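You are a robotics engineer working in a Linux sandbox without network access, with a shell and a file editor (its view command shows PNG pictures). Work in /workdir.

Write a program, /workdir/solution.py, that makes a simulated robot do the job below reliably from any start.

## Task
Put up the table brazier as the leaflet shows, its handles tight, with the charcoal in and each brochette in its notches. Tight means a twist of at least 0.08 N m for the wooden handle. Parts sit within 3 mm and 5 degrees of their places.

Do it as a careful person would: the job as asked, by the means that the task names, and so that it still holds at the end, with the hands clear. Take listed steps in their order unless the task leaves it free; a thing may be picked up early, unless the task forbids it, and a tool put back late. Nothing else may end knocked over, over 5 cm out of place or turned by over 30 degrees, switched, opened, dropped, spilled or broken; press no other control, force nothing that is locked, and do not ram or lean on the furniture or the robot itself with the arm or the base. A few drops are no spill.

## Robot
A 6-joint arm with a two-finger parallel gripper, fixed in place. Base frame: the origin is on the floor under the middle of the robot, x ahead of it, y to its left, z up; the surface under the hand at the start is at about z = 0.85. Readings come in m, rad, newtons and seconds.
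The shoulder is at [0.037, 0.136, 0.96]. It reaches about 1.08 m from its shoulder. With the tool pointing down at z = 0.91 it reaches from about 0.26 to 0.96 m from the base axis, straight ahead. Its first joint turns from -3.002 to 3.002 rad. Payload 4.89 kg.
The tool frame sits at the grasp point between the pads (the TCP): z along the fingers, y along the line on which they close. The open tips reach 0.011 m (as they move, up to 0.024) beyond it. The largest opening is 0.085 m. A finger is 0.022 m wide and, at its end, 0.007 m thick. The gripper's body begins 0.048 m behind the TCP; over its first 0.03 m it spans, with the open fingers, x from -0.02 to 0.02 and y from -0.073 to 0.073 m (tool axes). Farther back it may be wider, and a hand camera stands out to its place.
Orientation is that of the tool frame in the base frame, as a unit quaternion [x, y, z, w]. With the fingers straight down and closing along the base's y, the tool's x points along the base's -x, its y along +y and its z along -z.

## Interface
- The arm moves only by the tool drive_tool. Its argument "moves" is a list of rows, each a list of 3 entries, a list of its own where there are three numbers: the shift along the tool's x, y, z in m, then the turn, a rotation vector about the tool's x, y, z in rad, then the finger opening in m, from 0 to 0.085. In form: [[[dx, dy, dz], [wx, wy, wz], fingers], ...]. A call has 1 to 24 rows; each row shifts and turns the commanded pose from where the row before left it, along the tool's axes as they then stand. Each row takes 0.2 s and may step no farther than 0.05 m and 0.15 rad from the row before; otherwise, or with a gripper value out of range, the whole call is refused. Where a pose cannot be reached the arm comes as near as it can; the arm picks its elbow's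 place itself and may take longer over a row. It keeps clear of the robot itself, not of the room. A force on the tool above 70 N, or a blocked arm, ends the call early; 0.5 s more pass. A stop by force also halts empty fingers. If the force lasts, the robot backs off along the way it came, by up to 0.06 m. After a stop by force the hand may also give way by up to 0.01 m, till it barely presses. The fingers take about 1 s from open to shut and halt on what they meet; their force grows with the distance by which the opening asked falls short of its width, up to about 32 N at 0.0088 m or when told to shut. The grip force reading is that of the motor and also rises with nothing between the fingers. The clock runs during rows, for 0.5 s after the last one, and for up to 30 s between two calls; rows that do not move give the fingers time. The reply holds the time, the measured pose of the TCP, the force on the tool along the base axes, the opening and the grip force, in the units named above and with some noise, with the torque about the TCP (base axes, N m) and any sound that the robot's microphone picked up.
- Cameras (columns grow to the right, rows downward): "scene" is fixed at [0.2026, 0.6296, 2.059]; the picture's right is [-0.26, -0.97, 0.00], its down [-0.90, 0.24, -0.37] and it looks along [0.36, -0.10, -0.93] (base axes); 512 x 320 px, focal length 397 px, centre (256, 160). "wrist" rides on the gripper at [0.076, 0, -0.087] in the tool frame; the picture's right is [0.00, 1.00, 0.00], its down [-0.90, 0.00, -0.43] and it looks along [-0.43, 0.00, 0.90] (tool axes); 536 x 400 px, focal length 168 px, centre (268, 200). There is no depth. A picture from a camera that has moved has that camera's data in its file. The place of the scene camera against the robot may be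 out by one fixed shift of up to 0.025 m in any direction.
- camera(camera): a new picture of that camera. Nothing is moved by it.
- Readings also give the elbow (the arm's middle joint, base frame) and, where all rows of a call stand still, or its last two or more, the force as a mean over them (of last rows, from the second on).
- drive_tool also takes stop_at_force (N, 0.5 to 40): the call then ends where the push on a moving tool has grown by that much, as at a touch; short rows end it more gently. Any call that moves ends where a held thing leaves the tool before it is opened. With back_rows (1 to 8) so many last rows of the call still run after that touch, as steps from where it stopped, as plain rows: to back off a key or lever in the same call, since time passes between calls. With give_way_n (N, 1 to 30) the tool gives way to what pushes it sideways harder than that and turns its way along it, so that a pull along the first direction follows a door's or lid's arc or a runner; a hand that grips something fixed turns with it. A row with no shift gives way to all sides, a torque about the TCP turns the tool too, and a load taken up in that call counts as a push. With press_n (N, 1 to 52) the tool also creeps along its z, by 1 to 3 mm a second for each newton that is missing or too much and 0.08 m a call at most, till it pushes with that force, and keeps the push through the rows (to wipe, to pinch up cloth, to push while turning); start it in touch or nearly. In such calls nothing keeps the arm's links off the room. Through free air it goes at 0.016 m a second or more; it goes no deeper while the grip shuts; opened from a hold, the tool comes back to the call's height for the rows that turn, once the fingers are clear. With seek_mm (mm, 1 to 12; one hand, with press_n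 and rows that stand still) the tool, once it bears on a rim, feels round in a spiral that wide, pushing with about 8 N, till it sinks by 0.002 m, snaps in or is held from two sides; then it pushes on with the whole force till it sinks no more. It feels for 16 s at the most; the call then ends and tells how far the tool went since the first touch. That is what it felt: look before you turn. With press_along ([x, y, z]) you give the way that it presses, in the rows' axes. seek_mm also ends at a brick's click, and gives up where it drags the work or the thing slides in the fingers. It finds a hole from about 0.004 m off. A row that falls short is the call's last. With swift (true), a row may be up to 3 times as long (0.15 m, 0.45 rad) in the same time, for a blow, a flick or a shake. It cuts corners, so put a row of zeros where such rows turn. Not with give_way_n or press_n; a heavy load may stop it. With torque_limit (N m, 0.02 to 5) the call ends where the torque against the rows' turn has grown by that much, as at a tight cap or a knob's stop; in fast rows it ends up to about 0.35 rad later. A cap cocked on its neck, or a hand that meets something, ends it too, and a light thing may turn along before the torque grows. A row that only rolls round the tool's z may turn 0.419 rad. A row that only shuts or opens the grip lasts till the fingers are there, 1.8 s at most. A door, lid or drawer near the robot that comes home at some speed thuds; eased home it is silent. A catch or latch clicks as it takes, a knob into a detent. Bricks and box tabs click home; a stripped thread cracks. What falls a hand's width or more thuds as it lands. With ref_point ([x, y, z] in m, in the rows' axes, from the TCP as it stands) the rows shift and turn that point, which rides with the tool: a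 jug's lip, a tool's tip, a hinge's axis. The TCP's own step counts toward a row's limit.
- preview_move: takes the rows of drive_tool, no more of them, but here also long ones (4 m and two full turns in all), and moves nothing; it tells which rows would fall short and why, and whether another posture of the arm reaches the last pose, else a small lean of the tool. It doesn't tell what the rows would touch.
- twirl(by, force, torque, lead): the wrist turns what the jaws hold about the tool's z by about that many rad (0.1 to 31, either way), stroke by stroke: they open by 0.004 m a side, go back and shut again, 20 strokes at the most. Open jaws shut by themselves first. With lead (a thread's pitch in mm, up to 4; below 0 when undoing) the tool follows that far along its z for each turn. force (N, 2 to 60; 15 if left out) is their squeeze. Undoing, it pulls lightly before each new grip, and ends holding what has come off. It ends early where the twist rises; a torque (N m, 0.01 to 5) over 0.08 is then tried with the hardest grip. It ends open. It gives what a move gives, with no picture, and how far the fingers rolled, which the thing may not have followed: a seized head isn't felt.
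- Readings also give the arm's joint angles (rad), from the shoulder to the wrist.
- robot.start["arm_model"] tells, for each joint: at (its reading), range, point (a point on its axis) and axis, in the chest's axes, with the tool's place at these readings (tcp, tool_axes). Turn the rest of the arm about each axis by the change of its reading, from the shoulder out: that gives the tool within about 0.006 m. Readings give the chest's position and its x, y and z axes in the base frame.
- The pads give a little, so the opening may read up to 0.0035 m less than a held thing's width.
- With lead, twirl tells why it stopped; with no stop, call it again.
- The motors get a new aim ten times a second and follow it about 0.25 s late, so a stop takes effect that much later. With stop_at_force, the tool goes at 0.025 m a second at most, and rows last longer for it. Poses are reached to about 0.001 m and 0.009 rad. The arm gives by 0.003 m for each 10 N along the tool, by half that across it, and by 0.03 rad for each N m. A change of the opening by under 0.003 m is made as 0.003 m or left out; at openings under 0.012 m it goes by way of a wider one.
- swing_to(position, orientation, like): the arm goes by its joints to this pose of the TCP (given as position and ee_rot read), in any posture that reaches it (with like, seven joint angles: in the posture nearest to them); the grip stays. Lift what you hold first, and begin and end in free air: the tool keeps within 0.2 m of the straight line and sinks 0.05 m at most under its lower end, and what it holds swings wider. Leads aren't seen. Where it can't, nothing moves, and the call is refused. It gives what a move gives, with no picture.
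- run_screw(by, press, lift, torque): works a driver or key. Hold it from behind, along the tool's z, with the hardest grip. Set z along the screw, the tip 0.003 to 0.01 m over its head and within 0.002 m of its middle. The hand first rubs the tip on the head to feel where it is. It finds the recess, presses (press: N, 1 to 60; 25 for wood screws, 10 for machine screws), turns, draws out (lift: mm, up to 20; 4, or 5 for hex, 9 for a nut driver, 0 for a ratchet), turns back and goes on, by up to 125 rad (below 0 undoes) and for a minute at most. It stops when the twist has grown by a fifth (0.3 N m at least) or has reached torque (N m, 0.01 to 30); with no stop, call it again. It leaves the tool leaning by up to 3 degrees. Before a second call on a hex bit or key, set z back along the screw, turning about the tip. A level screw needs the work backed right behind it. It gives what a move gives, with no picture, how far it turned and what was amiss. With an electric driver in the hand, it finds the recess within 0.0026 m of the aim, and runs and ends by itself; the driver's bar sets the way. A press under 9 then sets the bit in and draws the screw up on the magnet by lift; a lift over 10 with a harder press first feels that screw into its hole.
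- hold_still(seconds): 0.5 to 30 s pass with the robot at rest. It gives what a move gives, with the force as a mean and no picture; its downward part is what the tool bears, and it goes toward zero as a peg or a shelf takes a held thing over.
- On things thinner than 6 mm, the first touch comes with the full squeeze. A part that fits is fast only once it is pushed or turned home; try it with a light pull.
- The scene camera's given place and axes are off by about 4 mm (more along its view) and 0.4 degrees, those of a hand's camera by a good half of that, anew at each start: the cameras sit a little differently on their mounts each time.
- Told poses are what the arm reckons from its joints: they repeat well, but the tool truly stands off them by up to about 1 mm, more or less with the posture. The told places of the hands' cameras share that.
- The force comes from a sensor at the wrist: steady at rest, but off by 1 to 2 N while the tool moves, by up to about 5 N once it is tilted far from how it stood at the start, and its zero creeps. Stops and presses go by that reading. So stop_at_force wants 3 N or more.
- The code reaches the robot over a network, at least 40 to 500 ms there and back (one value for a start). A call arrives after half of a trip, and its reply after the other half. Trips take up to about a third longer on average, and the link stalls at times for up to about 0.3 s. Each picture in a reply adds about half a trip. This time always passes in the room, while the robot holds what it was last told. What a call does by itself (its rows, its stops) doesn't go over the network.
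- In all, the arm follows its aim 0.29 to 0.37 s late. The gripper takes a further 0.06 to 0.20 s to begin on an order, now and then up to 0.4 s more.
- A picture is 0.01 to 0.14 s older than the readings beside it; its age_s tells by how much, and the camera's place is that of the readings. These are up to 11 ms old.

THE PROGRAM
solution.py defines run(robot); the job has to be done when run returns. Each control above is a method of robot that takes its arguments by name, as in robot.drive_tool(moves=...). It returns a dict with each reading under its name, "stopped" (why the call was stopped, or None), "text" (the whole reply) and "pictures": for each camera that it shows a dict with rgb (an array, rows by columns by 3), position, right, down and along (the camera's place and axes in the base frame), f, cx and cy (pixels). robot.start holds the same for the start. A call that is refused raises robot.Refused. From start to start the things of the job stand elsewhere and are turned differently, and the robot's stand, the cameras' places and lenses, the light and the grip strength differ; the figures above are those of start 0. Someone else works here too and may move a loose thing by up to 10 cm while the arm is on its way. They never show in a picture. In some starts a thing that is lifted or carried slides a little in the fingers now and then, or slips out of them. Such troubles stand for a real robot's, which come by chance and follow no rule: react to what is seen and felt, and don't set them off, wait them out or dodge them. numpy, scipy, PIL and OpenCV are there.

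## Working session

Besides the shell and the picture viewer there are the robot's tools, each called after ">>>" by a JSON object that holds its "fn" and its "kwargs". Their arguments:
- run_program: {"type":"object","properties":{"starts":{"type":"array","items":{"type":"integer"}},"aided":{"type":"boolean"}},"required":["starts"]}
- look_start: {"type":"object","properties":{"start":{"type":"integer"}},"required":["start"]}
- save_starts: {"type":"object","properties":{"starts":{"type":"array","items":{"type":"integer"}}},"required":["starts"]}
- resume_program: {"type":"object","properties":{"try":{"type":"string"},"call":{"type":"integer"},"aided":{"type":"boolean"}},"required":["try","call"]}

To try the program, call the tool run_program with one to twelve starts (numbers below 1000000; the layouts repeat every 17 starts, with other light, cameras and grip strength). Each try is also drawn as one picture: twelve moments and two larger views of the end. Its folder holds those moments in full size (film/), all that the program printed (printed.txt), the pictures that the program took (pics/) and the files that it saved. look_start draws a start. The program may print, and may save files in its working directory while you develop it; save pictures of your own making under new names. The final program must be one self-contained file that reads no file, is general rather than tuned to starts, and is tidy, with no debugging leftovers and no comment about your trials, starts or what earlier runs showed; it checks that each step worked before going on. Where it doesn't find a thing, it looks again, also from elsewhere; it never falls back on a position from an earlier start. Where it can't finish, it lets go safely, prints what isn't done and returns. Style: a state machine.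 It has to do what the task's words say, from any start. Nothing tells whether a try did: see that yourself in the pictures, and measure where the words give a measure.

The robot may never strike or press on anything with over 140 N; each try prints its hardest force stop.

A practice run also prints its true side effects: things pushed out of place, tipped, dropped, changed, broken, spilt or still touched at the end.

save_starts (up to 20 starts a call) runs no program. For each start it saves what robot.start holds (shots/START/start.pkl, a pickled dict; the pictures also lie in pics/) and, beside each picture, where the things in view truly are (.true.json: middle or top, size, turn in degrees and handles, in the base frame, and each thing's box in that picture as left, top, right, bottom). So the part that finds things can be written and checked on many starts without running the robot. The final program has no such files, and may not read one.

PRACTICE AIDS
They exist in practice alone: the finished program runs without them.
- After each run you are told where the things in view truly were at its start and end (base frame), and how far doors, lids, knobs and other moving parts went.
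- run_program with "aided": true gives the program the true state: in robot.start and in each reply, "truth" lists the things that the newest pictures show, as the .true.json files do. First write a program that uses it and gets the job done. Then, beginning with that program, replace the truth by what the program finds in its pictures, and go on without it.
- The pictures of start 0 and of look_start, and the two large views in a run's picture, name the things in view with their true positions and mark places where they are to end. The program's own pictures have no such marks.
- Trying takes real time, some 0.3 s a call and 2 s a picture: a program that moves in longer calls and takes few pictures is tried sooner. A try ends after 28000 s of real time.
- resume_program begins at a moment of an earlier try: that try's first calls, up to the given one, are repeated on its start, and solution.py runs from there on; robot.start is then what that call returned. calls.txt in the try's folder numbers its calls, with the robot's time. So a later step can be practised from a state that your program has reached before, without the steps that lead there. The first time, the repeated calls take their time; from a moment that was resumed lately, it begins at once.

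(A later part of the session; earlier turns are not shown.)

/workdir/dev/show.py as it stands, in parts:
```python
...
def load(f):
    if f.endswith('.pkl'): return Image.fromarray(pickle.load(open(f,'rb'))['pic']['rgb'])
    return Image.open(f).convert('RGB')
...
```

```bash
cd /workdir && cat src/50_room.py src/55_search.py src/60_arm.py
```

```text
# ---------------------------------------------------------------- free space

class Room:
    """A height map of the table and the things on it, in the board's axes."""

    CELL = 1.5 * MM
    CORNER = np.array([-0.55, -0.9])
    CELLS = (667, 1200)
    GROWTH = (1, 1, 2, 4, 6)
    WIDEST = sum(GROWTH) * CELL

    def __init__(self, board, things):
        self.origin = board.pose
        self.back = inverse(board.pose)
        self.heights = np.full(self.CELLS, -BOARD_THICKNESS, np.float32)
        for thing in (board, *things):
            for solid in thing.shape.solids:
                self.add(carry(self.back @ thing.pose, solid))

    def add(self, solid):
        low, high = self.cell(solid.min(0)), self.cell(solid.max(0)) + 1
        xs, ys = (self.CORNER[k] + np.arange(low[k], high[k], dtype=np.float32) * self.CELL for k in (0, 1))
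        top, bottom = np.full((len(xs), len(ys)), solid[:, 2].max()), solid[:, 2].min()
        for a, b, c, d in np.unique(ConvexHull(solid).equations.round(6), axis=0):
            level = (0.4 * self.CELL * math.hypot(a, b) - a * xs[:, None] - b * ys - d) / math.copysign(max(abs(c), 1e-6), c)
            top, bottom = (np.minimum(top, level), bottom) if math.copysign(1, c) > 0 else (top, np.maximum(bottom, level))
        patch = self.heights[low[0]:high[0], low[1]:high[1]]
        patch[:] = np.where(top >= bottom - 1e-5, np.maximum(patch, top), patch)

    def cell(self, local):
        return np.clip(np.rint((local[..., :2] - self.CORNER) / self.CELL), 0, np.subtract(self.CELLS, 1)).astype(int)

    def grown(self):
        maps = [self.heights]
        for cells in self.GROWTH:
            maps.append(cv2.dilate(maps[-1], cv2.getStructuringElement(cv2.MORPH_ELLIPSE, (2 * cells + 1,) * 2)))
        return np.stack(maps, -1)

    def above(self, points):
        """How high each point stands over what lies under it."""
        local = carry(self.back, points)
        cell = self.cell(local)
        return local[..., 2] - self.heights[cell[..., 0], cell[..., 1]]

    def ground(self, points):
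        """The points dropped onto what is broad enough to bear a part; none on tall things."""
        local = carry(self.back, points)
        cell = self.cell(local)
        local[:, 2] = cv2.morphologyEx(self.heights, cv2.MORPH_OPEN, np.ones((23, 23)))[cell[:, 0], cell[:, 1]]
        return carry(self.origin, local[local[:, 2] < 0.06])

    def clearance(self, points):
        """The least distance of the points from anything in the map, up to WIDEST; below zero, inside."""
        local = carry(self.back, points)
        cell = self.cell(local)
        gaps = local[:, 2:] - self.grown[cell[:, 0], cell[:, 1]]
        return np.minimum(gaps, np.cumsum((0,) + self.GROWTH) * self.CELL).max(1).min()

    def in_sight(self, eye, points):
        shares = np.geomspace(0.03, 1, 40)[:, None, None]
        return (self.above(points + shares * (eye - points)) > -1 * MM).all(0)

    def settle(self, shape, at):
        """The pose in which the shape comes to rest here, tipping over an edge if it must."""
        middle = carry(at, shape.middle)
        points = carry(at, shape.skin) - middle
        tilt = np.eye(3)
        for step in (12, 6, 3, 1.5):
            tilts = np.array([tilt] + [turn(spin[:3, 0], k * step * DEG)[:3, :3] @ tilt for spin in spins(8) for k in (1, 2)])
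            needs = -self.above(points @ tilts.transpose(0, 2, 1) + middle).min(1)
            best = np.argmin(needs + 0.2 * MM * (np.arange(len(tilts)) > 0))
            tilt = tilts[best]
        return pose(middle + needs[best] * EZ, tilt) @ pose(-middle) @ at


# ---------------------------------------------------------------- finding things

def board_guesses(view):
    """Rough poses of the board in the scene picture, best first: a long plank of wood,
    the dark frame on its middle, the green sides along its far edge."""
    cell, height = 6 * MM, 25 * MM
    x, y = np.meshgrid(np.arange(-0.17, 0.18, cell), np.arange(-0.5, 0.5, cell), indexing="ij")
    plank = (np.abs(x + 5 * MM) < 0.115) & (np.abs(y) < 0.469)
    frame = (np.abs(x) < 0.056) & (np.abs(y) < 0.12)
    sides = (np.abs(x - 0.112) < 0.022) & (np.abs(y) < 0.23)
    patterns = np.float32([plank & ~frame & ~sides, 1 - 0.4 * plank - 1.2 * frame - 0.8 * sides, sides])
    red, green, blue = np.moveaxis(np.log(view.image + 10), -1, 0)
    features = [red - blue, green, np.maximum(green - red, -0.1)]
    floor = np.stack(np.meshgrid(np.arange(-0.1, 1.4, cell), np.arange(-1.4, 1.4, cell), [0], indexing="ij"), -1)[:, :, 0]
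    faint = np.float32(0.03 * (np.indices(floor.shape[:2]).sum(0) % 2))
    found = []
    for yaw in np.arange(-60, 61, 2) * DEG:
        plane = shift(z=TABLE_HEIGHT + height) @ turn(EZ, yaw)
        spots, inside = view.pixels(carry(plane, floor))
        match = sum(cv2.matchTemplate(np.where(inside, view.sample(feature, spots), np.median(feature)) + faint,
                                      pattern, cv2.TM_CCOEFF_NORMED) for feature, pattern in zip(features, patterns))
        corner = np.unravel_index(match.argmax(), match.shape)
        found.append((match.max(), plane @ pose(floor[corner] - (x[0, 0], y[0, 0], height - BOARD_THICKNESS))))
    return apart(found, 0.08)


def apart(scored, distance, centre=(0, 0, 0)):
    """The best of the scored poses, each with its centre at least the distance from all better ones."""
    kept, places = [], np.zeros((0, 3))
    for score, at in sorted(scored, key=lambda item: -item[0]):
        if (norm(places - carry(at, centre)) > distance).all():
            kept.append((score, at))
            places = np.vstack([places, carry(at, centre)])
    return kept


def tints(rgb):
    red, green, blue = np.moveaxis(np.log(rgb + 8), -1, 0)
    return np.stack([red - green, blue - green, green], -1)


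def likeness(tint, colour):
    """How well tints, less that of the table, go with a colour: 1 within its ranges, 0 well outside."""
    low, high = np.array(colour, np.float32).T
    outside = np.maximum(np.maximum(low - tint, tint - high), 0) / np.float32((0.07, 0.07, 0.2))
    return np.clip(1 - outside.sum(-1), 0, 1)


class Sweep:
    """A view made ready for trying many poses at once: edges by direction, colours, and what is covered."""

    BINS = 8

    def __init__(self, view, white):
        self.view = view
        self.tint = tints(view.image) - np.float32(white)
        self.colours = {}
        dx, dy = (cv2.Sobel(view.image, -1, *order) / 8 for order in ((1, 0), (0, 1)))
        even, odd = (dx * dx - dy * dy).sum(2), 2 * (dx * dy).sum(2)
        size = np.hypot(even, odd) + 1e-6
        strength = view.strength(np.sqrt(size))
        leeway = np.ones((3, 3) if view.eye[2] > TABLE_HEIGHT + 0.2 else (5, 5))
        layers = []
        for angle in np.arange(self.BINS) * 2 * math.pi / self.BINS:
            layer = strength * np.maximum((even * math.cos(angle) + odd * math.sin(angle)) / size, 0) ** 2
            layer = cv2.dilate(layer.astype(np.float32), leeway)
            layers.append(layer - 0.6 * cv2.blur(layer, (17, 17)))
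        self.edges = np.stack(layers)
        self.free = np.pad(np.ones(np.subtract(size.shape, 4), np.float32), 2)
        self.cover(view.gripper)

    def cover(self, thing):
        for solid in thing.shape.solids:
            points = carry(thing.pose, solid)
            spots, inside = self.view.pixels(points[(points - self.view.eye) @ self.view.camera[:3, 2] > 0.005])
            if inside.any():
                outline = cv2.convexHull(spots.round().astype(np.int32))
                cv2.fillConvexPoly(self.free, outline, 0)
                cv2.polylines(self.free, [outline], True, 0, 2)

    def locate(self, points, places):
        """Pixels of the points, shifted to each of the places."""
        view = self.view
        shifts, local = np.float32(places @ view.camera[:3, :3]).T, np.float32(carry(inverse(view.camera), points)).T
        x, y, z = shifts[:, :, None] + local[:, None]
        scale = np.float32(view.focal) / np.maximum(z, 1e-3)
        return tuple(np.clip(side * scale + np.float32(view.centre[k] + 0.5), 0, view.size[k] - 1).astype(np.int32)
                     for side, k in ((y, 1), (x, 0)))

    def painted(self, points, colour, places):
        """For each place, how many of the points show the colour and how many show at all, as shares."""
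        if colour not in self.colours:
            self.colours[colour] = likeness(self.tint, colour)
        pixels = self.locate(points, places)
        free = self.free[pixels]
        return np.array([(self.colours[colour][pixels] * free).mean(1), free.mean(1)])

    def outlined(self, shape, axes, places):
        """For each place, how much of the shape's outline lies on edges and how much shows, as shares."""
        middle = pose(places.mean(0), axes)
        points, ways, one, two, _ = shape.edges
        to_eye = carry(inverse(middle), self.view.eye) - points
        pick = np.flatnonzero((one * to_eye).sum(1) * (two * to_eye).sum(1) < 0)
        pick = pick[::max(1, len(pick) // 50)]
        points, ways = points[pick] @ axes.T, ways[pick] @ axes.T
        along = np.subtract(*(self.view.pixels(points + middle[:3, 3] + k * MM * ways)[0] for k in (1, 0)))
        bins = np.rint(np.arctan2(along[:, 0], -along[:, 1]) / math.pi * self.BINS).astype(int) % self.BINS
        pixels = self.locate(points, places)
        free = self.free[pixels]
        return np.array([(self.edges[(bins, *pixels)] * free).mean(1), free.mean(1)])


def pooled(shares):
    hits, shown = sum(shares)
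    return hits / (shown + 0.1)


def colouring(paint, axes, places, sweeps):
    return np.min([np.ones(len(places))] + [pooled(sweep.painted(points @ axes.T, colour, places) for sweep in sweeps)
                                            for points, colour in paint], axis=0)


def scan(shape, paint, rests, sweeps, ground):
    """Poses, best first, at which the shape's outline and colours show if it rests on the ground points."""
    found = []
    tiles = np.unique(np.floor(ground[:, :2] / 0.08), axis=0, return_inverse=True)[1]
    for tile in range(tiles.max(initial=-1) + 1):
        points = ground[tiles == tile]
        shown = [sweep.free[sweep.locate(np.zeros((1, 3)), points)].mean() for sweep in sweeps]
        order = np.argsort([(share + 0.01) ** -1 * norm(sweep.view.eye - points[0]) for share, sweep in zip(shown, sweeps)])
        near = [sweeps[k] for k in order[:3]]
        if paint and max(colouring([(box((0,), (0,), (z,)), paint[0][1])], np.eye(3), points, near).max() for z in (8, 40)) < 0.4:
            continue
        for rest in rests:
            axes = rest[:3, :3]
            places = points - (*(axes @ shape.middle)[:2], (shape.corners @ axes[2]).min() - rest[2, 3])
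            coloured = colouring(paint, axes, places, near)
            places, coloured = places[coloured > 0.45], coloured[coloured > 0.45]
            if len(places):
                scores = coloured * pooled(sweep.outlined(shape, axes, places) for sweep in near)
                best = np.argsort(-scores)[:40]
                far = best[norm(places[best] - places[best[0]]) > 0.02]
                found += [(scores[k], pose(places[k], axes)) for k in (best[0], *far[:1])]
    return apart([item for item in found if item[0] > 0.08], 0.014, shape.middle)


# ---------------------------------------------------------------- the arm

class Chain:
    """The arm's kinematics, elbow up. A posture holds base, shoulder and elbow angles,
    then the pitch, roll and spin of the tool against the plane of the arm."""

    BALL = lathe([(1000, 0), (700, -700), (0, -1000)], sides=8)[:17]

    def __init__(self, start):
        model = start["arm_model"]
        points, axes = np.array(model["point"]), unit(model["axis"])
        side = axes[1]

        def length(first, second):
            link = points[second] - points[first]
            return norm(link - (link @ side) * side)

        self.foot = points[0] + start["chest position"]
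        self.upper, self.fore = length(1, 3), length(3, 4)
        self.sideways = (points[5] - points[0]) @ side
        self.wrist = (points[5] - points[6]) @ axes[5]
        self.flange = norm(model["tcp"] - points[5] + self.wrist * axes[5])
        self.last_spin = model["range"][6][1] - 0.06

    def joints(self, posture):
        """Places of the elbow and of the three wrist joints, and the pose of the tool."""
        base, shoulder, elbow, pitch, roll, spin = posture
        plane = pose(self.foot) @ turn(EZ, base)
        first = self.upper * np.array([math.sin(shoulder), 0, math.cos(shoulder)])
        second = first + self.fore * np.array([math.sin(shoulder + elbow), 0, math.cos(shoulder + elbow)])
        third = second + self.sideways * EY
        head = plane @ pose(third) @ turn(EY, pitch) @ shift(x=self.wrist)
        tool = head @ turn(EX, roll) @ turn(EZ, spin) @ DOWNWARD @ shift(z=self.flange)
        return np.vstack([carry(plane, [first, second, third]), head[:3, 3]]), tool

    def tool(self, posture):
        return self.joints(posture)[1]

    def solve(self, tool, least_bend=0.2):
        """The posture that puts the tool at this pose, or None."""
        x, y, z = tool[:3, 3] - self.flange * tool[:3, 2] - self.foot
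        radius = math.hypot(x, y)
        if radius < 0.3:
            return None
        base = math.atan2(y, x) - math.asin(self.sideways / radius)
        axes = (turn(EZ, -base) @ tool @ DOWNWARD)[:3, :3]
        pitch, roll = math.atan2(axes[0, 2], axes[2, 2]), -math.asin(np.clip(axes[1, 2], -1, 1))
        spin = math.atan2(axes[1, 0], axes[1, 1])
        out = math.sqrt(radius ** 2 - self.sideways ** 2) - self.wrist * math.cos(pitch)
        up = z + self.wrist * math.sin(pitch)
        bend = (out ** 2 + up ** 2 - self.upper ** 2 - self.fore ** 2) / (2 * self.upper * self.fore)
        if not -0.85 < bend < math.cos(least_bend) or abs(spin) > self.last_spin or abs(roll) > 1.25:
            return None
        elbow = math.acos(bend)
        shoulder = math.atan2(out, up) - math.atan2(self.fore * math.sin(elbow), self.upper + self.fore * bend)
        return np.array([base, shoulder, elbow, pitch, roll, spin]) if shoulder + elbow - pitch > -1.05 else None

    def body(self, posture):
        """Points on the underside of the forearm and the wrist."""
        (elbow, first, second, third), tool = self.joints(posture)
        centres = [first + share * (elbow - first) for share in (0, 0.15, 0.3, 0.5)]
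        centres += [(first + second) / 2, second, second + 0.3 * (second - third), third, third - 0.04 * tool[:3, 2]]
        return (np.array(centres)[:, None] + 0.052 * self.BALL).reshape(-1, 3)


class Arm:
    """Drives the robot along poses and keeps its latest readings."""

    MOST_ROWS = 24

    def __init__(self, robot):
        self.robot = robot
        self.chain = Chain(robot.start)
        self.read(robot.start)
        self.aim = self.tool
        self.opening = min(self.width, WIDE_OPEN)
        self.correction = HOME

    def read(self, reply):
        self.reply = reply
        self.tool = pose(reply["position"], Rotation.from_quat(reply["ee_rot"]).as_matrix())
        self.width = reply["width"]
        self.force = np.array(reply.get("mean force", reply["ft_force"]))

    def drive(self, poses, **options):
        """Runs one row for each pose; tells whether the call went through to its end."""
        steps = [between(a, b) for a, b in zip([self.aim] + poses, poses)]
        rows = [[step[:3].tolist(), step[3:].tolist(), float(self.opening)] for step in steps]
        self.read(self.robot.drive_tool(moves=rows, **options))
        error = between(poses[-1], self.tool)
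        arrived = not self.reply["stopped"] and norm(error[:3]) < 5 * MM and norm(error[3:]) < 0.05
        self.aim = poses[-1] if arrived else self.tool
        return arrived

    def follow(self, path, stride, **options):
        """Goes through the poses in rows of the stride at most, starting and stopping gently."""
        path = [self.aim] + list(path)
        steps = np.array([between(a, b) for a, b in zip(path, path[1:])])
        costs = np.maximum(norm(steps[:, :3]) / stride, norm(steps[:, 3:]) / min(4.5 * stride, 0.14))
        marks = np.r_[0, np.cumsum(costs + 1e-6)]
        calls = math.ceil(marks[-1] / (self.MOST_ROWS - 4))
        count = math.ceil(marks[-1] / calls) + 4
        ease = np.cumsum(np.minimum(np.minimum(np.arange(1, count + 1), np.arange(count, 0, -1)), 3))
        for call in range(calls):
            places = np.interp((call + ease / ease[-1]) / calls * marks[-1], marks, np.arange(len(path)))
            starts = np.minimum(places.astype(int), len(path) - 2)
            if not self.drive([blend(path[k], path[k + 1], at - k) for k, at in zip(starts, places)], **options):
                return False
        return True

    def trim(self, goal):
        """Takes out what the readings show is left between the tool and the goal."""
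        for _ in range(3):
            error = between(self.tool, goal)
            if norm(error[:3]) < 0.35 * MM and norm(error[3:]) < 0.004:
                break
            if norm(error[:3]) > 0.02 or norm(error[3:]) > 0.1 or not self.drive([self.aim @ nudge(error)]):
                return False
        self.aim = goal
        return True

    def feel(self, goal, force, stride=2 * MM):
        """Goes slowly to the goal; tells whether it got there without a touch."""
        return self.follow([goal], stride, stop_at_force=force)

    def grip(self, opening):
        """Sets the fingers and waits for them."""
        if abs(opening - self.opening) > 0.5 * MM:
            self.opening = float(np.clip(opening, 0, WIDE_OPEN))
            self.drive([self.aim] * 3)

    def look(self):
        picture = self.robot.camera(camera="wrist")["pictures"]["wrist"]
        return View(picture, self.correction, Thing(hand(self.width, whole=False), self.tool))


class Route:
    """Finds ways for the hand, and for what it holds, through a room."""

    MARGIN = 11 * MM

    def __init__(self, chain, room, opening, load=None):
        self.chain = chain
        self.room = room
        self.points = hand(opening).skin
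        if load is not None:
            self.points = np.vstack([self.points, carry(load.pose, load.shape.skin)])

    def clearance(self, posture):
        return self.room.clearance(np.vstack([carry(self.chain.tool(posture), self.points), self.chain.body(posture)]))

    def straight(self, start, goal, least_bend=0.1):
        """Postures along the straight line between two poses of the tool, or None."""
        step = between(start, goal)
        count = 1 + int(max(norm(step[:3]) / (6 * MM), norm(step[3:]) / 0.04))
        postures = [self.chain.solve(start @ nudge(step * k / count), least_bend) for k in range(count + 1)]
        if any(posture is None for posture in postures) or np.abs(np.diff(postures, axis=0)).max() > 1:
            return None
        return postures

    @staticmethod
    def swing(start, goal):
        count = 2 + int(np.abs(goal - start) @ (0.8, 0.8, 0.5, 0.25, 0.25, 0.12) / (14 * MM))
        return list(np.linspace(start, goal, count))

    def lifts(self, tool):
        """Ways up from a pose, lowest first; they draw in toward the robot where the reach ends."""
        inward = unit((self.chain.foot - tool[:3, 3]) * (1, 1, 0))
        found = []
        for height in (0, 0.025, 0.05, 0.08, 0.12, 0.17, 0.25):
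            for draw in np.array((0, 0.2, 0.4, 0.7, 1.2)) * height:
                way = self.straight(tool, pose(height * EZ + draw * inward) @ tool)
                if way:
                    found.append((height, way))
                    break
        return found

    def plan(self, start, goal):
        """Legs of tool poses that lead from the start to the goal clear of everything, or None."""
        ends = [self.chain.solve(tool, 0.02) for tool in (start, goal)]
        if any(posture is None for posture in ends):
            return None
        slack = [min(self.clearance(posture), self.MARGIN) - 1.6 * MM for posture in ends]

        def clear(postures):
            for posture in postures[1::3] + postures[2::3] + postures[::3]:
                tool = self.chain.tool(posture)
                away = [norm(tool[:2, 3] - end[:2, 3]) + 0.2 * abs(tool[2, 3] - end[2, 3]) for end in (start, goal)]
                if self.clearance(posture) < min(self.MARGIN, *(room + 0.2 * far for room, far in zip(slack, away))):
                    return False
            return True

        ups, downs = ([(0, [posture])] + [lift for lift in self.lifts(tool)[1:] if clear(lift[1])]
                      for tool, posture in zip((start, goal), ends))
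        for (_, up), (_, down) in sorted(itertools.product(ups, downs), key=lambda pair: pair[0][0] + pair[1][0]):
            middle = (up[-1] + down[-1]) / 2
            for vias in ([], [middle + (0, -0.15, 0.15, 0, 0, 0)], [middle + (0, -0.45, 0.55, 0, 0, 0)]):
                stops = [up[-1], *vias, down[-1]]
                swings = [self.swing(a, b) for a, b in zip(stops, stops[1:])]
                if all(clear(swing) for swing in swings):
                    legs = [leg for leg in (up, *swings, down[::-1]) if len(leg) > 1]
                    return [[self.chain.tool(posture) for posture in leg[1:]] for leg in legs]
        return None
```

```bash
cd /workdir && cat src/70_site.py src/80_plan.py; cat dev/lib.py dev/t13.py dev/t10.py dev/build.sh
```

```text
# ---------------------------------------------------------------- the work place as it is known

LEAST_MERIT = 0.42
SURE_MERIT = 0.48
UNSEEN = Shape([box((-280, 120), (-520, 650), (-12, 65))])


def grid(centre, xs, ys, step):
    """Points on a level grid round a pose, along its own axes."""
    return carry(centre, [(x, y, 0) for x in np.arange(xs[0], xs[1] + step / 2, step)
                          for y in np.arange(ys[0], ys[1] + step / 2, step)])


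class Site:
    """The board, the frame and the parts that have been found."""

    def __init__(self, board_pose):
        self.board = Thing(BOARD, board_pose)
        self.frame = Thing(FRAME, raised(board_pose, FRAME_HEIGHT))
        self.parts = []
        self.surveyed = False
        self.white = np.zeros(3)

    def things(self, without=None):
        return [thing for thing in (Thing(FITTINGS, self.board.pose), self.frame, *self.parts) if thing is not without]

    def room(self, without=None):
        around = [CLUTTER] if self.surveyed else [CLUTTER, UNSEEN]
        return Room(self.board, [Thing(shape, self.board.pose) for shape in around] + self.things(without))

    def take_white(self, views):
        """Takes the table's colour from the strip in front of the board."""
        strip = grid(raised(self.board.pose, -BOARD_THICKNESS), (-0.25, -0.14), (-0.4, 0.4), 0.02)
        seen = [view.sample(view.image, view.pixels(strip)[0][None])[0][view.sees(strip)] for view in views]
        self.white = np.median(tints(np.vstack(seen)), axis=0)

    def merit(self, kind, at, views, others):
        """How well the views bear out a part of this kind at this pose, from 0 to 1."""
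        shares = []
        for points, colour in kind.paint:
            points = carry(at, points)
            seen = [view.sample(view.image, view.pixels(points)[0][None])[0][view.sees(points, others)] for view in views]
            if len(np.vstack(seen)):
                shares.append(likeness(tints(np.vstack(seen)) - self.white, colour).mean())
        return support(kind.shape, at, views, others) * min(1, 1.5 * min(shares, default=0))

    def refine(self, kind, starts, views, others, room):
        """The best fit from several starting poses that rests on something, with its merit."""
        best = 0.0, starts[0]
        for start in starts:
            at = fit(kind.shape, start, views, others, belief(6, 12))
            heights = room.above(carry(at, kind.shape.skin))
            if heights.min() < 7 * MM and np.percentile(heights, 25) > -4 * MM:
                best = max(best, (self.merit(kind, at, views, others), at), key=lambda item: item[0])
        return best

    def missing(self, kind):
        return kind.count - sum(part.kind is kind for part in self.parts)

    def admit(self, kind, rated, least):
        """Takes the best of the rated poses for missing parts of the kind, where there is room for them."""
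        for merit, at in sorted(rated, key=lambda item: -item[0]):
            part = Part(kind, at)
            if merit > least and self.missing(kind) and not any(overlap(part, other) for other in self.parts):
                self.parts.append(part)

    def find(self, kind, views, area):
        """Looks in the views for the missing parts of a kind: in the board's holders, then all over the area."""
        room = self.room()

        def rate(starts):
            return self.refine(kind, starts, nearest_views(views, carry(starts[0], kind.shape.middle)), self.things(), room)

        self.admit(kind, [rate([self.board.pose @ home]) for home in kind.homes], SURE_MERIT)
        if self.missing(kind):
            sweeps = [Sweep(view, self.white) for view in views]
            for sweep, thing in itertools.product(sweeps, self.things()):
                sweep.cover(thing)
            rests = [pose(axes=self.board.pose[:3, :3]) @ rest for rest in kind.attitudes]
            peaks = scan(kind.shape, kind.paint, rests, sweeps, room.ground(area))[:2 * self.missing(kind) + 5]
            self.admit(kind, [rate([at, room.settle(kind.shape, at)]) for _, at in peaks], LEAST_MERIT)


def nearest_views(views, point, count=4):
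    showing = [view for view in views if view.sees(point[None])[0]] or views
    return sorted(showing, key=lambda view: norm(view.eye - point))[:count]


def overlap(first, second):
    """Whether two things reach well into each other."""
    if norm(first.middle - second.middle) > first.shape.radius + second.shape.radius:
        return False
    depths = second.shape.depth(carry(inverse(second.pose) @ first.pose, first.shape.skin))
    return depths.max() > 4 * MM or (depths > -3 * MM).mean() > 0.6


def leans(angles, count):
    return [HOME] + [turn(spin[:3, 0], angle * DEG) for angle in angles for spin in spins(count)]


def viewpoints(route, opening, now, points, distance, earlier, yaw):
    """Tool poses that show the points well and from other sides than the earlier eyes, best first."""
    chain, target = route.chain, points.mean(0)
    posture_now = chain.solve(now, 0.02)
    exposed = route.room.above(points) > -1 * MM
    options = []
    for spin, lean, bearing in itertools.product(spins(12), leans((22, 40), 8), ((0, -0.3), (-0.4, -0.2), (0.4, -0.2), (0, -0.05))):
        tool = lean @ spin @ DOWNWARD
        camera = tool @ CAMERA_MOUNT
        way = camera[:3, :3] @ unit((*bearing, 1))
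        for stretch in (1, 1.3, 1.7):
            eye = target - stretch * distance * way
            tool[:3, 3] = eye - camera[:3, 3]
            posture = chain.solve(tool, 0.25)
            if posture is not None:
                slant = angle_between(way, -EZ)
                cost = 3 * (stretch - 1) + 0.6 * angle_between(lean[:3, 2], EZ) + 3 * max(slant - 0.25 - 0.3 * bool(earlier), 0)
                cost += sum(4 * max(0.7 - angle_between(way, target - other), 0) for other in earlier)
                cost += 0.1 * abs(posture[5]) + (0.2 * abs(posture[5] - posture_now[5]) if posture_now is not None else 0)
                cost += 2 * angle_between(spin[:3, 0], turn(EZ, yaw)[:3, 0]) if yaw is not None else 0
                options.append((cost, tool, posture))
                break
    gripper, rated = hand(opening, whole=False), []
    for cost, tool, posture in sorted(options, key=lambda option: option[0]):
        if len(rated) >= 3 and cost > rated[2][0]:
            break
        if route.clearance(posture) > 0.018:
            local = carry(inverse(tool @ CAMERA_MOUNT), points)
            seen = (np.abs(local[:, :2]) < local[:, 2:] * (1.4, 1.1)).all(1)
            seen &= ~gripper.hides(CAMERA_MOUNT[:3, 3], carry(inverse(tool), points), 2 * MM)
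            seen &= route.room.in_sight(carry(tool, CAMERA_MOUNT[:3, 3]), points) | ~exposed
            rated = sorted(rated + [(cost + 5 * (1 - seen.mean()), tool)], key=lambda option: option[0])
    return [tool for _, tool in rated[:3]]


# ---------------------------------------------------------------- choosing grasps

APPROACH = 0.036
Stand = collections.namedtuple("Stand", "cost tool opening lift")
Plan = collections.namedtuple("Plan", "cost grasp pick place target final")


def backed_off(tool, distance=APPROACH):
    return tool @ shift(z=-distance)


class Planner:
    """Chooses how to take a part and how to set it down, in a room that holds everything else."""

    def __init__(self, chain, room, kind):
        self.chain = chain
        self.room = room
        self.kind = kind

    def lift(self, at, clearance):
        """How far straight up the part has to be from this pose to be clear of what is round it."""
        points = carry(at, self.kind.shape.skin)
        heights = np.arange(14, 75, 3) * MM
        return next((h for h in heights if self.room.clearance(points + h * EZ) >= clearance), heights[-1])

    def stand(self, tool, width, slacks, lift):
        """The cost of coming to this tool pose with open fingers and of rising from it, or None."""
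        slant = angle_between(tool[:3, 2], -EZ)
        postures = [self.chain.solve(at, 0.14) for at in (tool, backed_off(tool), raised(tool, lift))] if slant < 1.1 else [None]
        if any(posture is None for posture in postures) or np.ptp(postures, axis=0)[5] > 1:
            return None
        cost = slant + 0.3 * abs(postures[0][5]) + 3 * abs(tool[2, 1]) + 4 * max(0.4 - min(p[2] for p in postures), 0)
        best = None
        for rank, slack in enumerate(slacks):
            points = hand(width + slack).skin
            tips = points[:, 2] > fingertip(width + slack) - 6 * MM
            clear = [self.room.clearance(carry(tool, points[tips])) + 2.5 * MM,
                     self.room.clearance(np.vstack([carry(tool, points[~tips]), self.chain.body(postures[0])]))]
            if min(clear) > 3.5 * MM:
                clear += [self.room.clearance(carry(backed_off(tool, share * APPROACH), points)) for share in (0.3, 0.65, 1)]
            if min(clear) > 2.5 * MM and len(clear) > 2:
                option = Stand(cost + 0.5 * rank + 0.3 * max(8 - min(clear) / MM, 0), tool, width + slack, lift)
                best = option if best is None or option.cost < best.cost else best
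        return best

    def best_stand(self, at, hold, width, slacks, lift):
        """The cheapest way for the hand to be at a part's pose, over the ways round that the part may be."""
        options = [self.stand(at @ twin @ hold, width, slacks, lift) for twin in self.kind.twins]
        return min(filter(None, options), key=lambda option: option.cost, default=None)

    def taking(self, at, grasp):
        return self.best_stand(at, grasp.tool, grasp.width, (14 * MM, 8 * MM), self.lift(at, 2.5 * MM))

    def setting(self, at, hold, width):
        return self.best_stand(at, hold, width, (max(8 * MM, 13 * MM - width),), self.lift(at, 8 * MM))

    def direct(self, at, target, final, picks=None):
        """The cheapest plan that brings the part from its pose to the target in one go, or None."""
        picks = {} if picks is None else picks
        best = None
        for index, grasp in sorted(enumerate(self.kind.grasps), key=lambda item: item[1].cost):
            if best and grasp.cost > best.cost:
                break
            if final and self.kind is KNOB and grasp.lean > 10:
                continue
            if index not in picks:
                picks[index] = self.taking(at, grasp)
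            place = picks[index] and self.setting(target, grasp.tool, grasp.width)
            if place:
                cost = grasp.cost + picks[index].cost + place.cost
                best = Plan(cost, grasp, picks[index], place, target, final) if not best or cost < best.cost else best
        return best

    def resting_places(self, near):
        """Poses on the bare table in front of the board where the part could stand, nearest first."""
        shape = self.kind.shape
        rest = LYING if shape is BROCHETTE else HOME
        axes = self.room.origin @ turn(EZ, 90 * DEG) @ rest
        table = raised(self.room.origin, -BOARD_THICKNESS - carry(rest, shape.corners)[:, 2].min())
        points = grid(table, (-0.29, -0.17), (-0.45, 0.45), 0.03)
        for point in points[np.argsort(norm(points - near))]:
            at = pose(point, axes[:3, :3])
            under = carry(at, shape.skin)
            under[:, 2] = self.room.origin[2, 3] + 0.012 - BOARD_THICKNESS
            if all(self.room.clearance(under + 0.025 * way) > 0.0119 for way in (EX, -EX, EY, -EY)):
                yield at

    def plan(self, at, seat):
        """A plan that seats the part, or one that stands it on the table to be taken anew, or None."""
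        picks = {}
        best = self.direct(at, seat, True, picks)
        if best is None or best.cost > 7:
            for place in itertools.islice(self.resting_places(at[:3, 3]), 0, 40, 4):
                first = self.direct(at, place, False, picks)
                second = first and self.direct(place, seat, True)
                if second and (best is None or max(first.cost, second.cost) + 1.5 < best.cost):
                    return first
        return best
import glob,pickle,json,sys,time
for _f in sorted(glob.glob('/workdir/src/*.py')): exec(compile(open(_f).read(),_f,'exec'))
from PIL import Image, ImageDraw
np.set_printoptions(precision=4,suppress=True,linewidth=170)
def overlay(view,things,others=(),crop=None,s=2,gamma=0.75,label='',hand_too=False):
    I=Image.fromarray((255*(np.clip(view.image,0,255)/255.)**gamma).astype('u1'))
    crop=crop or (0,0,*I.size); I=I.crop(crop); I=I.resize((int(I.size[0]*s),int(I.size[1]*s)),Image.BICUBIC); d=ImageDraw.Draw(I)
    def dots(P,col):
        for u,w in (view.pixels(P)[0]+.5-crop[:2])*s: d.rectangle([u-.4,w-.4,u+.4,w+.4],fill=col)
    for t in things:
        tr=Tracing(t.shape,t.pose,view,[o for o in others if o is not t]); dots(carry(t.pose,tr.points),'cyan')
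    if hand_too:
        g=view.gripper; dots(carry(g.pose,g.shape.shown(carry(inverse(g.pose),view.eye))[0]),'yellow')
    d.text((3,3),label,fill='red'); return I
def cat(ims,cols,out='/workdir/v/o.png'):
    w=max(i.size[0] for i in ims);h=max(i.size[1] for i in ims)
    M=Image.new('RGB',(w*min(cols,len(ims)),h*((len(ims)+cols-1)//cols)))
    for k,i in enumerate(ims): M.paste(i,((k%cols)*w,(k//cols)*h))
    M.save(out)
def oldview(f,corr=HOME):
    d=pickle.load(open(f,'rb')); return View(d['pic'],corr,Thing(hand(d.get('width',0.085),False),pose(d['p'],d['R'])))
def truth_of(s):
    tr=json.load(open(glob.glob(f'/workdir/shots/{s}/pics/*scene.true.json')[0])); return tr if isinstance(tr,list) else tr['things']
def survey(s):
    d=pickle.load(open(f'/workdir/runs/009_start{s}/survey.pkl','rb'))
    vs=[View(v['pic'],HOME,Thing(hand(v['width'],False),v['tool'])) for v in d['views']]
    F=d['F'].copy(); dz=0.8922-F[2,3]; F[2,3]=0.8922; F[:3,:3]=np.eye(3)
    corr=inverse(CAMERA_MOUNT)@shift(z=-dz)@CAMERA_MOUNT
    for v in vs: v.camera=v.told@corr
    F=fit(FRAME,F,vs,(),belief((10,10,0.05),(0.02,0.02,3)),recalibrate=True)
    truth={}
    for v in d['views']:
        for t in v['truth']: truth[(t['name'],tuple(np.round(t['centre'],2)))]=t
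    return F,[v for v,w in zip(vs,d['views']) if w['tag']=='S'],[v for v,w in zip(vs,d['views']) if w['tag']=='C'],list(truth.values())
exec(open('/workdir/dev/lib.py').read())
cv2.setNumThreads(1); K={k.name:k for k in KINDS}
for s in map(int,sys.argv[1:]):
    d=pickle.load(open(f'/workdir/runs/009_start{s}/survey.pkl','rb')); F=shift(*d['F'][:2,3],0.892); site=Site(raised(F,-0.03)); site.surveyed=True
    ch=Chain(pickle.load(open(f'/workdir/shots/{s}/start.pkl','rb')))
    site.parts=[Part(K[n],p) for n,p in pickle.load(open(f'/workdir/v/parts{s}.pkl','rb'))]; out=[]; t=time.time()
    for st in STEPS:
        seat=F@st.seat
        part=min([p for p in site.parts if p.kind is st.kind and not p.step],key=lambda p:norm(p.middle-seat[:3,3]))
        for _ in range(3):
            pl=Planner(ch,site.room(part),part.kind).plan(part.pose,seat)
            if not pl: out.append(part.kind.name[:3]+'!!!'); break
            out.append('%s%s%.1f/%d'%(part.kind.name[:3],'' if pl.final else '>',pl.cost,pl.grasp.lean)); part.pose=pl.target
            if pl.final: break
        part.pose=seat; part.step=st
    print(s,' '.join(out),'%.0fs'%(time.time()-t),flush=True)
exec(open('/workdir/dev/lib.py').read())
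cv2.setNumThreads(1)
NAME={'ash pan':'ash','grate':'fire','briquette':'char','end plate':'end','notched side':'notc'}
for s in map(int,sys.argv[1:]):
    F,S,C,truth=survey(s); site=Site(raised(F,-0.03)); site.take_white(S); views=S+C
    area=grid(site.board.pose,(-0.26,0.18),(-0.56,0.62),0.004)
    log=[]; orig=Site.refine
    def refine(self,*a):
        r=orig(self,*a); log.append(r[0]); return r
    Site.refine=refine
    for k in KINDS:
        t=time.time(); log.clear(); got=site.find(k,k.count,views,area); errs=[]
        for p in got:
            c=[np.array(x['centre']) for x in truth if x['name'].startswith(NAME.get(k.name,k.name[:4]))]
            if c: errs.append(round(float(min(norm(p.middle-x) for x in c))*1000,1))
        ms=[site.merit(k,p.pose,nearest_views(views,p.middle),site.things(p)) for p in got]
        print(k.name[:4],'!!!'*(k.count-len(got))+'%.2f'%min(ms,default=0),max([e for e in errs if e<25 or 'broch' not in k.name],default='-'),end=' | ')
    Site.refine=orig; print(s)
    pickle.dump([(p.kind.name,p.pose) for p in site.parts],open(f'/workdir/v/parts{s}.pkl','wb'))
#!/bin/bash
# build.sh [hook files...]
cd /workdir; cat src/*.py "$@" > solution.py; python3 -c "import ast;ast.parse(open('solution.py').read())" && wc -l solution.py
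```

View /workdir/start0/pics/000_scene.png

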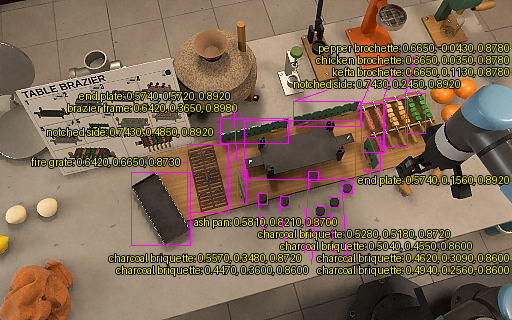

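```bash
cd /workdir && ls v runs pics; cat dev/collect.py dev/t11.py dev/par.sh; python3 -c "
import json,glob
tr=json.load(open(glob.glob('shots/0/pics/*scene.true.json')[0]))
print(type(tr)); 
for t in (tr if isinstance(tr,list) else tr['things']): print(t)
"
```

```text
pics:

runs:
002_start1
003_start0
004_start14
005_start14
006_start14
007_start14
008_start14
008_start6
009_start1
009_start10
009_start11
009_start13
009_start2
009_start3
009_start4
009_start5
009_start6
009_start7
009_start8
009_start9

v:
a.txt
b.txt
m0.png
m1.png
m2.png
o.png
o1.png
o2.png
parts1.pkl
parts10.pkl
parts2.pkl
parts3.pkl
parts4.pkl
parts5.pkl
parts6.pkl
parts7.pkl
parts8.pkl
parts9.pkl
s0.png
s0_leaf.png
w0.png

import pickle,time
def scan0(shape, attitudes, sweeps, places):
    found=[]
    for axes in attitudes:
        e,f=sum(s.outline(shape,axes,places) for s in sweeps); sc=e/(f+0.3); k=sc.argmax(); found.append((sc[k],pose(places[k],axes)))
    return apart(found,0.02)
def run(robot):
    t0=time.time(); arm=Arm(robot); saved=[]
    site=Site(board_guesses(View(robot.start['pictures']['scene']))[0][1])
    arm.grip(WIDE_OPEN)
    def room():
        low=Thing(Shape([box((-260,130),(-520,650),(0,75))]),site.board.pose)
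        return Room(site.board,[Thing(CLUTTER,site.board.pose),low])
    def go(tool,rm):
        legs=Route(arm.chain,rm,arm.opening).plan(arm.aim,tool)
        if legs is None: print('no route'); return False
        for leg in legs:
            if not arm.follow(leg,0.045): print('halted',arm.reply['text'][:200]); return False
        return True
    def look(points,dist,earlier=(),yaw=None,tag=''):
        for tool in viewpoints(arm.chain,site.room(),arm.opening,arm.aim,points,dist,earlier,yaw):
            if go(tool,site.room()):
                rep=robot.camera(camera='wrist'); pic=rep['pictures']['wrist']
                saved.append(dict(pic=pic,tool=arm.tool,width=arm.width,tag=tag,truth=rep.get('truth'),err=between(arm.aim,arm.tool)))
                return View(pic,arm.correction,Thing(hand(arm.width,False),arm.tool))
    views=[]
    for x,ys in ((-0.13,(-0.42,-0.21,0,0.22,0.46)),(0.04,(0.46,0.22,0,-0.21,-0.42))):
        for y in ys:
            v=look(grid(site.board.pose@shift(x,y,0.01),(-0.08,0.08),(-0.12,0.12),0.04),0.26,tag='S'); views+=[v]*bool(v)
    near=sorted(views,key=lambda v:norm(v.eye-site.frame.middle))[:3]
    sc=scan0(FRAME,[(site.frame.pose@turn(EZ,a*DEG))[:3,:3] for a in range(-6,7,2)],[Sweep(v,[]) for v in near],grid(site.frame.pose,(-.06,.06),(-.06,.06),0.003))
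    site.frame.pose=fit(FRAME,sc[0][1],near); site.board.pose=raised(site.frame.pose,-FRAME_HEIGHT)
    print('scan',[round(float(s),2) for s,_ in sc[:2]],between(HOME,site.frame.pose).round(4))
    close=[]
    for y,yaw in ((-0.07,0),(-0.07,2.2),(0.07,0.4),(0.07,-1.8)):
        pts=grid(site.frame.pose@shift(0,y,0.002),(-0.05,0.05),(-0.08,0.08),0.02)
        v=look(pts,0.17,yaw=yaw,tag='C'); close+=[v]*bool(v)
    F=fit(FRAME,site.frame.pose,close+near,recalibrate=True); site.frame.pose=F
    print('cal',between(HOME,F).round(4),between(close[0].told,close[0].camera).round(4))
    arm.grip(0.03); T=F@shift(-0.02,-0.02,fingertip(0.03))@DOWNWARD; T[:3,:3]=DOWNWARD[:3,:3]
    go(raised(T,0.010),site.room()); e0=between(arm.tool,arm.aim); arm.trim(arm.aim); e1=between(arm.tool,raised(T,0.010)); print('trim',(e0*1e3).round(1),(e1*1e3).round(1))
    r=arm.feel(raised(T,-0.006),4,0.001); z=arm.tool[2,3]-fingertip(arm.width); print('touch',r,round(z,4),arm.force,arm.width)
    arm.follow([raised(T,0.05)],0.03)
    pickle.dump(dict(views=saved,touch=z,force=arm.force,F=F),open('survey.pkl','wb')); print('time',time.time()-t0)
exec(open('/workdir/dev/lib.py').read())
ims=[]
for a in sys.argv[1:]:
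    s,idx=a.split(':'); F,S,C,truth=survey(int(s)); K={k.name:k for k in KINDS}
    parts=[Part(K[n],p) for n,p in pickle.load(open(f'/workdir/v/parts{s}.pkl','rb'))]; fr=Thing(FRAME,F)
    ims+=[overlay((S+C)[int(i)],parts,parts+[fr],crop=(0,0,536,280),s=1.8,label=f'{s}:{i}') for i in idx.split(',')]
cat(ims,2)
#!/bin/bash
# par.sh script "args1" "args2"
export OMP_NUM_THREADS=1 OPENBLAS_NUM_THREADS=1
python3 $1 $2 > /workdir/v/a.txt 2>&1 & python3 $1 $3 > /workdir/v/b.txt 2>&1; wait; cat /workdir/v/a.txt /workdir/v/b.txt
<class 'dict'>
{'name': 'brazier frame', 'centre': [0.642, 0.365, 0.898], 'size': [0.352, 0.112, 0.072], 'yaw': -90.0, 'tilt': 0, 'foot_top_z': [0.862, 0.934], 'box': [244, 120, 355, 179]}
{'name': 'ash pan', 'centre': [0.581, 0.821, 0.87], 'size': [0.21, 0.085, 0.016], 'yaw': -162.0, 'tilt': 0, 'foot_top_z': [0.862, 0.878], 'box': [131, 172, 190, 245]}
{'name': 'fire grate', 'centre': [0.642, 0.665, 0.873], 'size': [0.21, 0.085, 0.022], 'yaw': 0.0, 'tilt': 0, 'foot_top_z': [0.862, 0.884], 'box': [187, 144, 228, 212]}
{'name': 'charcoal briquette', 'centre': [0.528, 0.518, 0.872], 'size': [0.028, 0.028, 0.021], 'yaw': 165.0, 'tilt': 0, 'foot_top_z': [0.862, 0.883], 'box': [258, 193, 267, 204]}
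{'name': 'charcoal briquette', 'centre': [0.504, 0.455, 0.86], 'size': [0.028, 0.028, 0.021], 'yaw': -61.0, 'tilt': 0, 'foot_top_z': [0.85, 0.871], 'box': [280, 196, 289, 207]}
{'name': 'charcoal briquette', 'centre': [0.462, 0.309, 0.86], 'size': [0.028, 0.028, 0.021], 'yaw': 17.0, 'tilt': 0, 'foot_top_z': [0.85, 0.871], 'box': [329, 197, 339, 207]}
{'name': 'charcoal briquette', 'centre': [0.494, 0.256, 0.86], 'size': [0.028, 0.028, 0.021], 'yaw': -150.0, 'tilt': 0, 'foot_top_z': [0.85, 0.871], 'box': [342, 183, 352, 193]}
{'name': 'charcoal briquette', 'centre': [0.557, 0.348, 0.872], 'size': [0.028, 0.028, 0.021], 'yaw': 170.0, 'tilt': 0, 'foot_top_z': [0.862, 0.883], 'box': [308, 171, 318, 181]}
{'name': 'charcoal briquette', 'centre': [0.447, 0.36, 0.86], 'size': [0.028, 0.028, 0.021], 'yaw': 160.0, 'tilt': 0, 'foot_top_z': [0.85, 0.871], 'box': [315, 206, 325, 216]}
{'name': 'end plate', 'centre': [0.574, 0.572, 0.892], 'size': [0.089, 0.003, 0.06], 'yaw': 0.0, 'tilt': 2, 'foot_top_z': [0.862, 0.922], 'box': [237, 170, 246, 203]}
{'name': 'notched side', 'centre': [0.743, 0.485, 0.892], 'size': [0.219, 0.003, 0.06], 'yaw': -90.0, 'tilt': 2, 'foot_top_z': [0.862, 0.922], 'box': [220, 118, 288, 143]}
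{'name': 'end plate', 'centre': [0.574, 0.156, 0.892], 'size': [0.089, 0.003, 0.06], 'yaw': 0.0, 'tilt': 2, 'foot_top_z': [0.862, 0.922], 'box': [363, 137, 380, 170]}
{'name': 'notched side', 'centre': [0.743, 0.245, 0.892], 'size': [0.219, 0.003, 0.06], 'yaw': -90.0, 'tilt': 2, 'foot_top_z': [0.862, 0.922], 'box': [293, 101, 360, 126]}
{'name': 'kefta brochette', 'centre': [0.665, 0.113, 0.878], 'size': [0.021, 0.181, 0.021], 'yaw': -90.0, 'tilt': 0, 'foot_top_z': [0.867, 0.888], 'box': [361, 103, 384, 152]}
{'name': 'chicken brochette', 'centre': [0.665, 0.035, 0.878], 'size': [0.021, 0.181, 0.021], 'yaw': -90.0, 'tilt': 0, 'foot_top_z': [0.867, 0.888], 'box': [383, 98, 407, 147]}
{'name': 'pepper brochette', 'centre': [0.665, -0.043, 0.878], 'size': [0.021, 0.181, 0.021], 'yaw': -90.0, 'tilt': 0, 'foot_top_z': [0.867, 0.888], 'box': [405, 93, 425, 133]}
```

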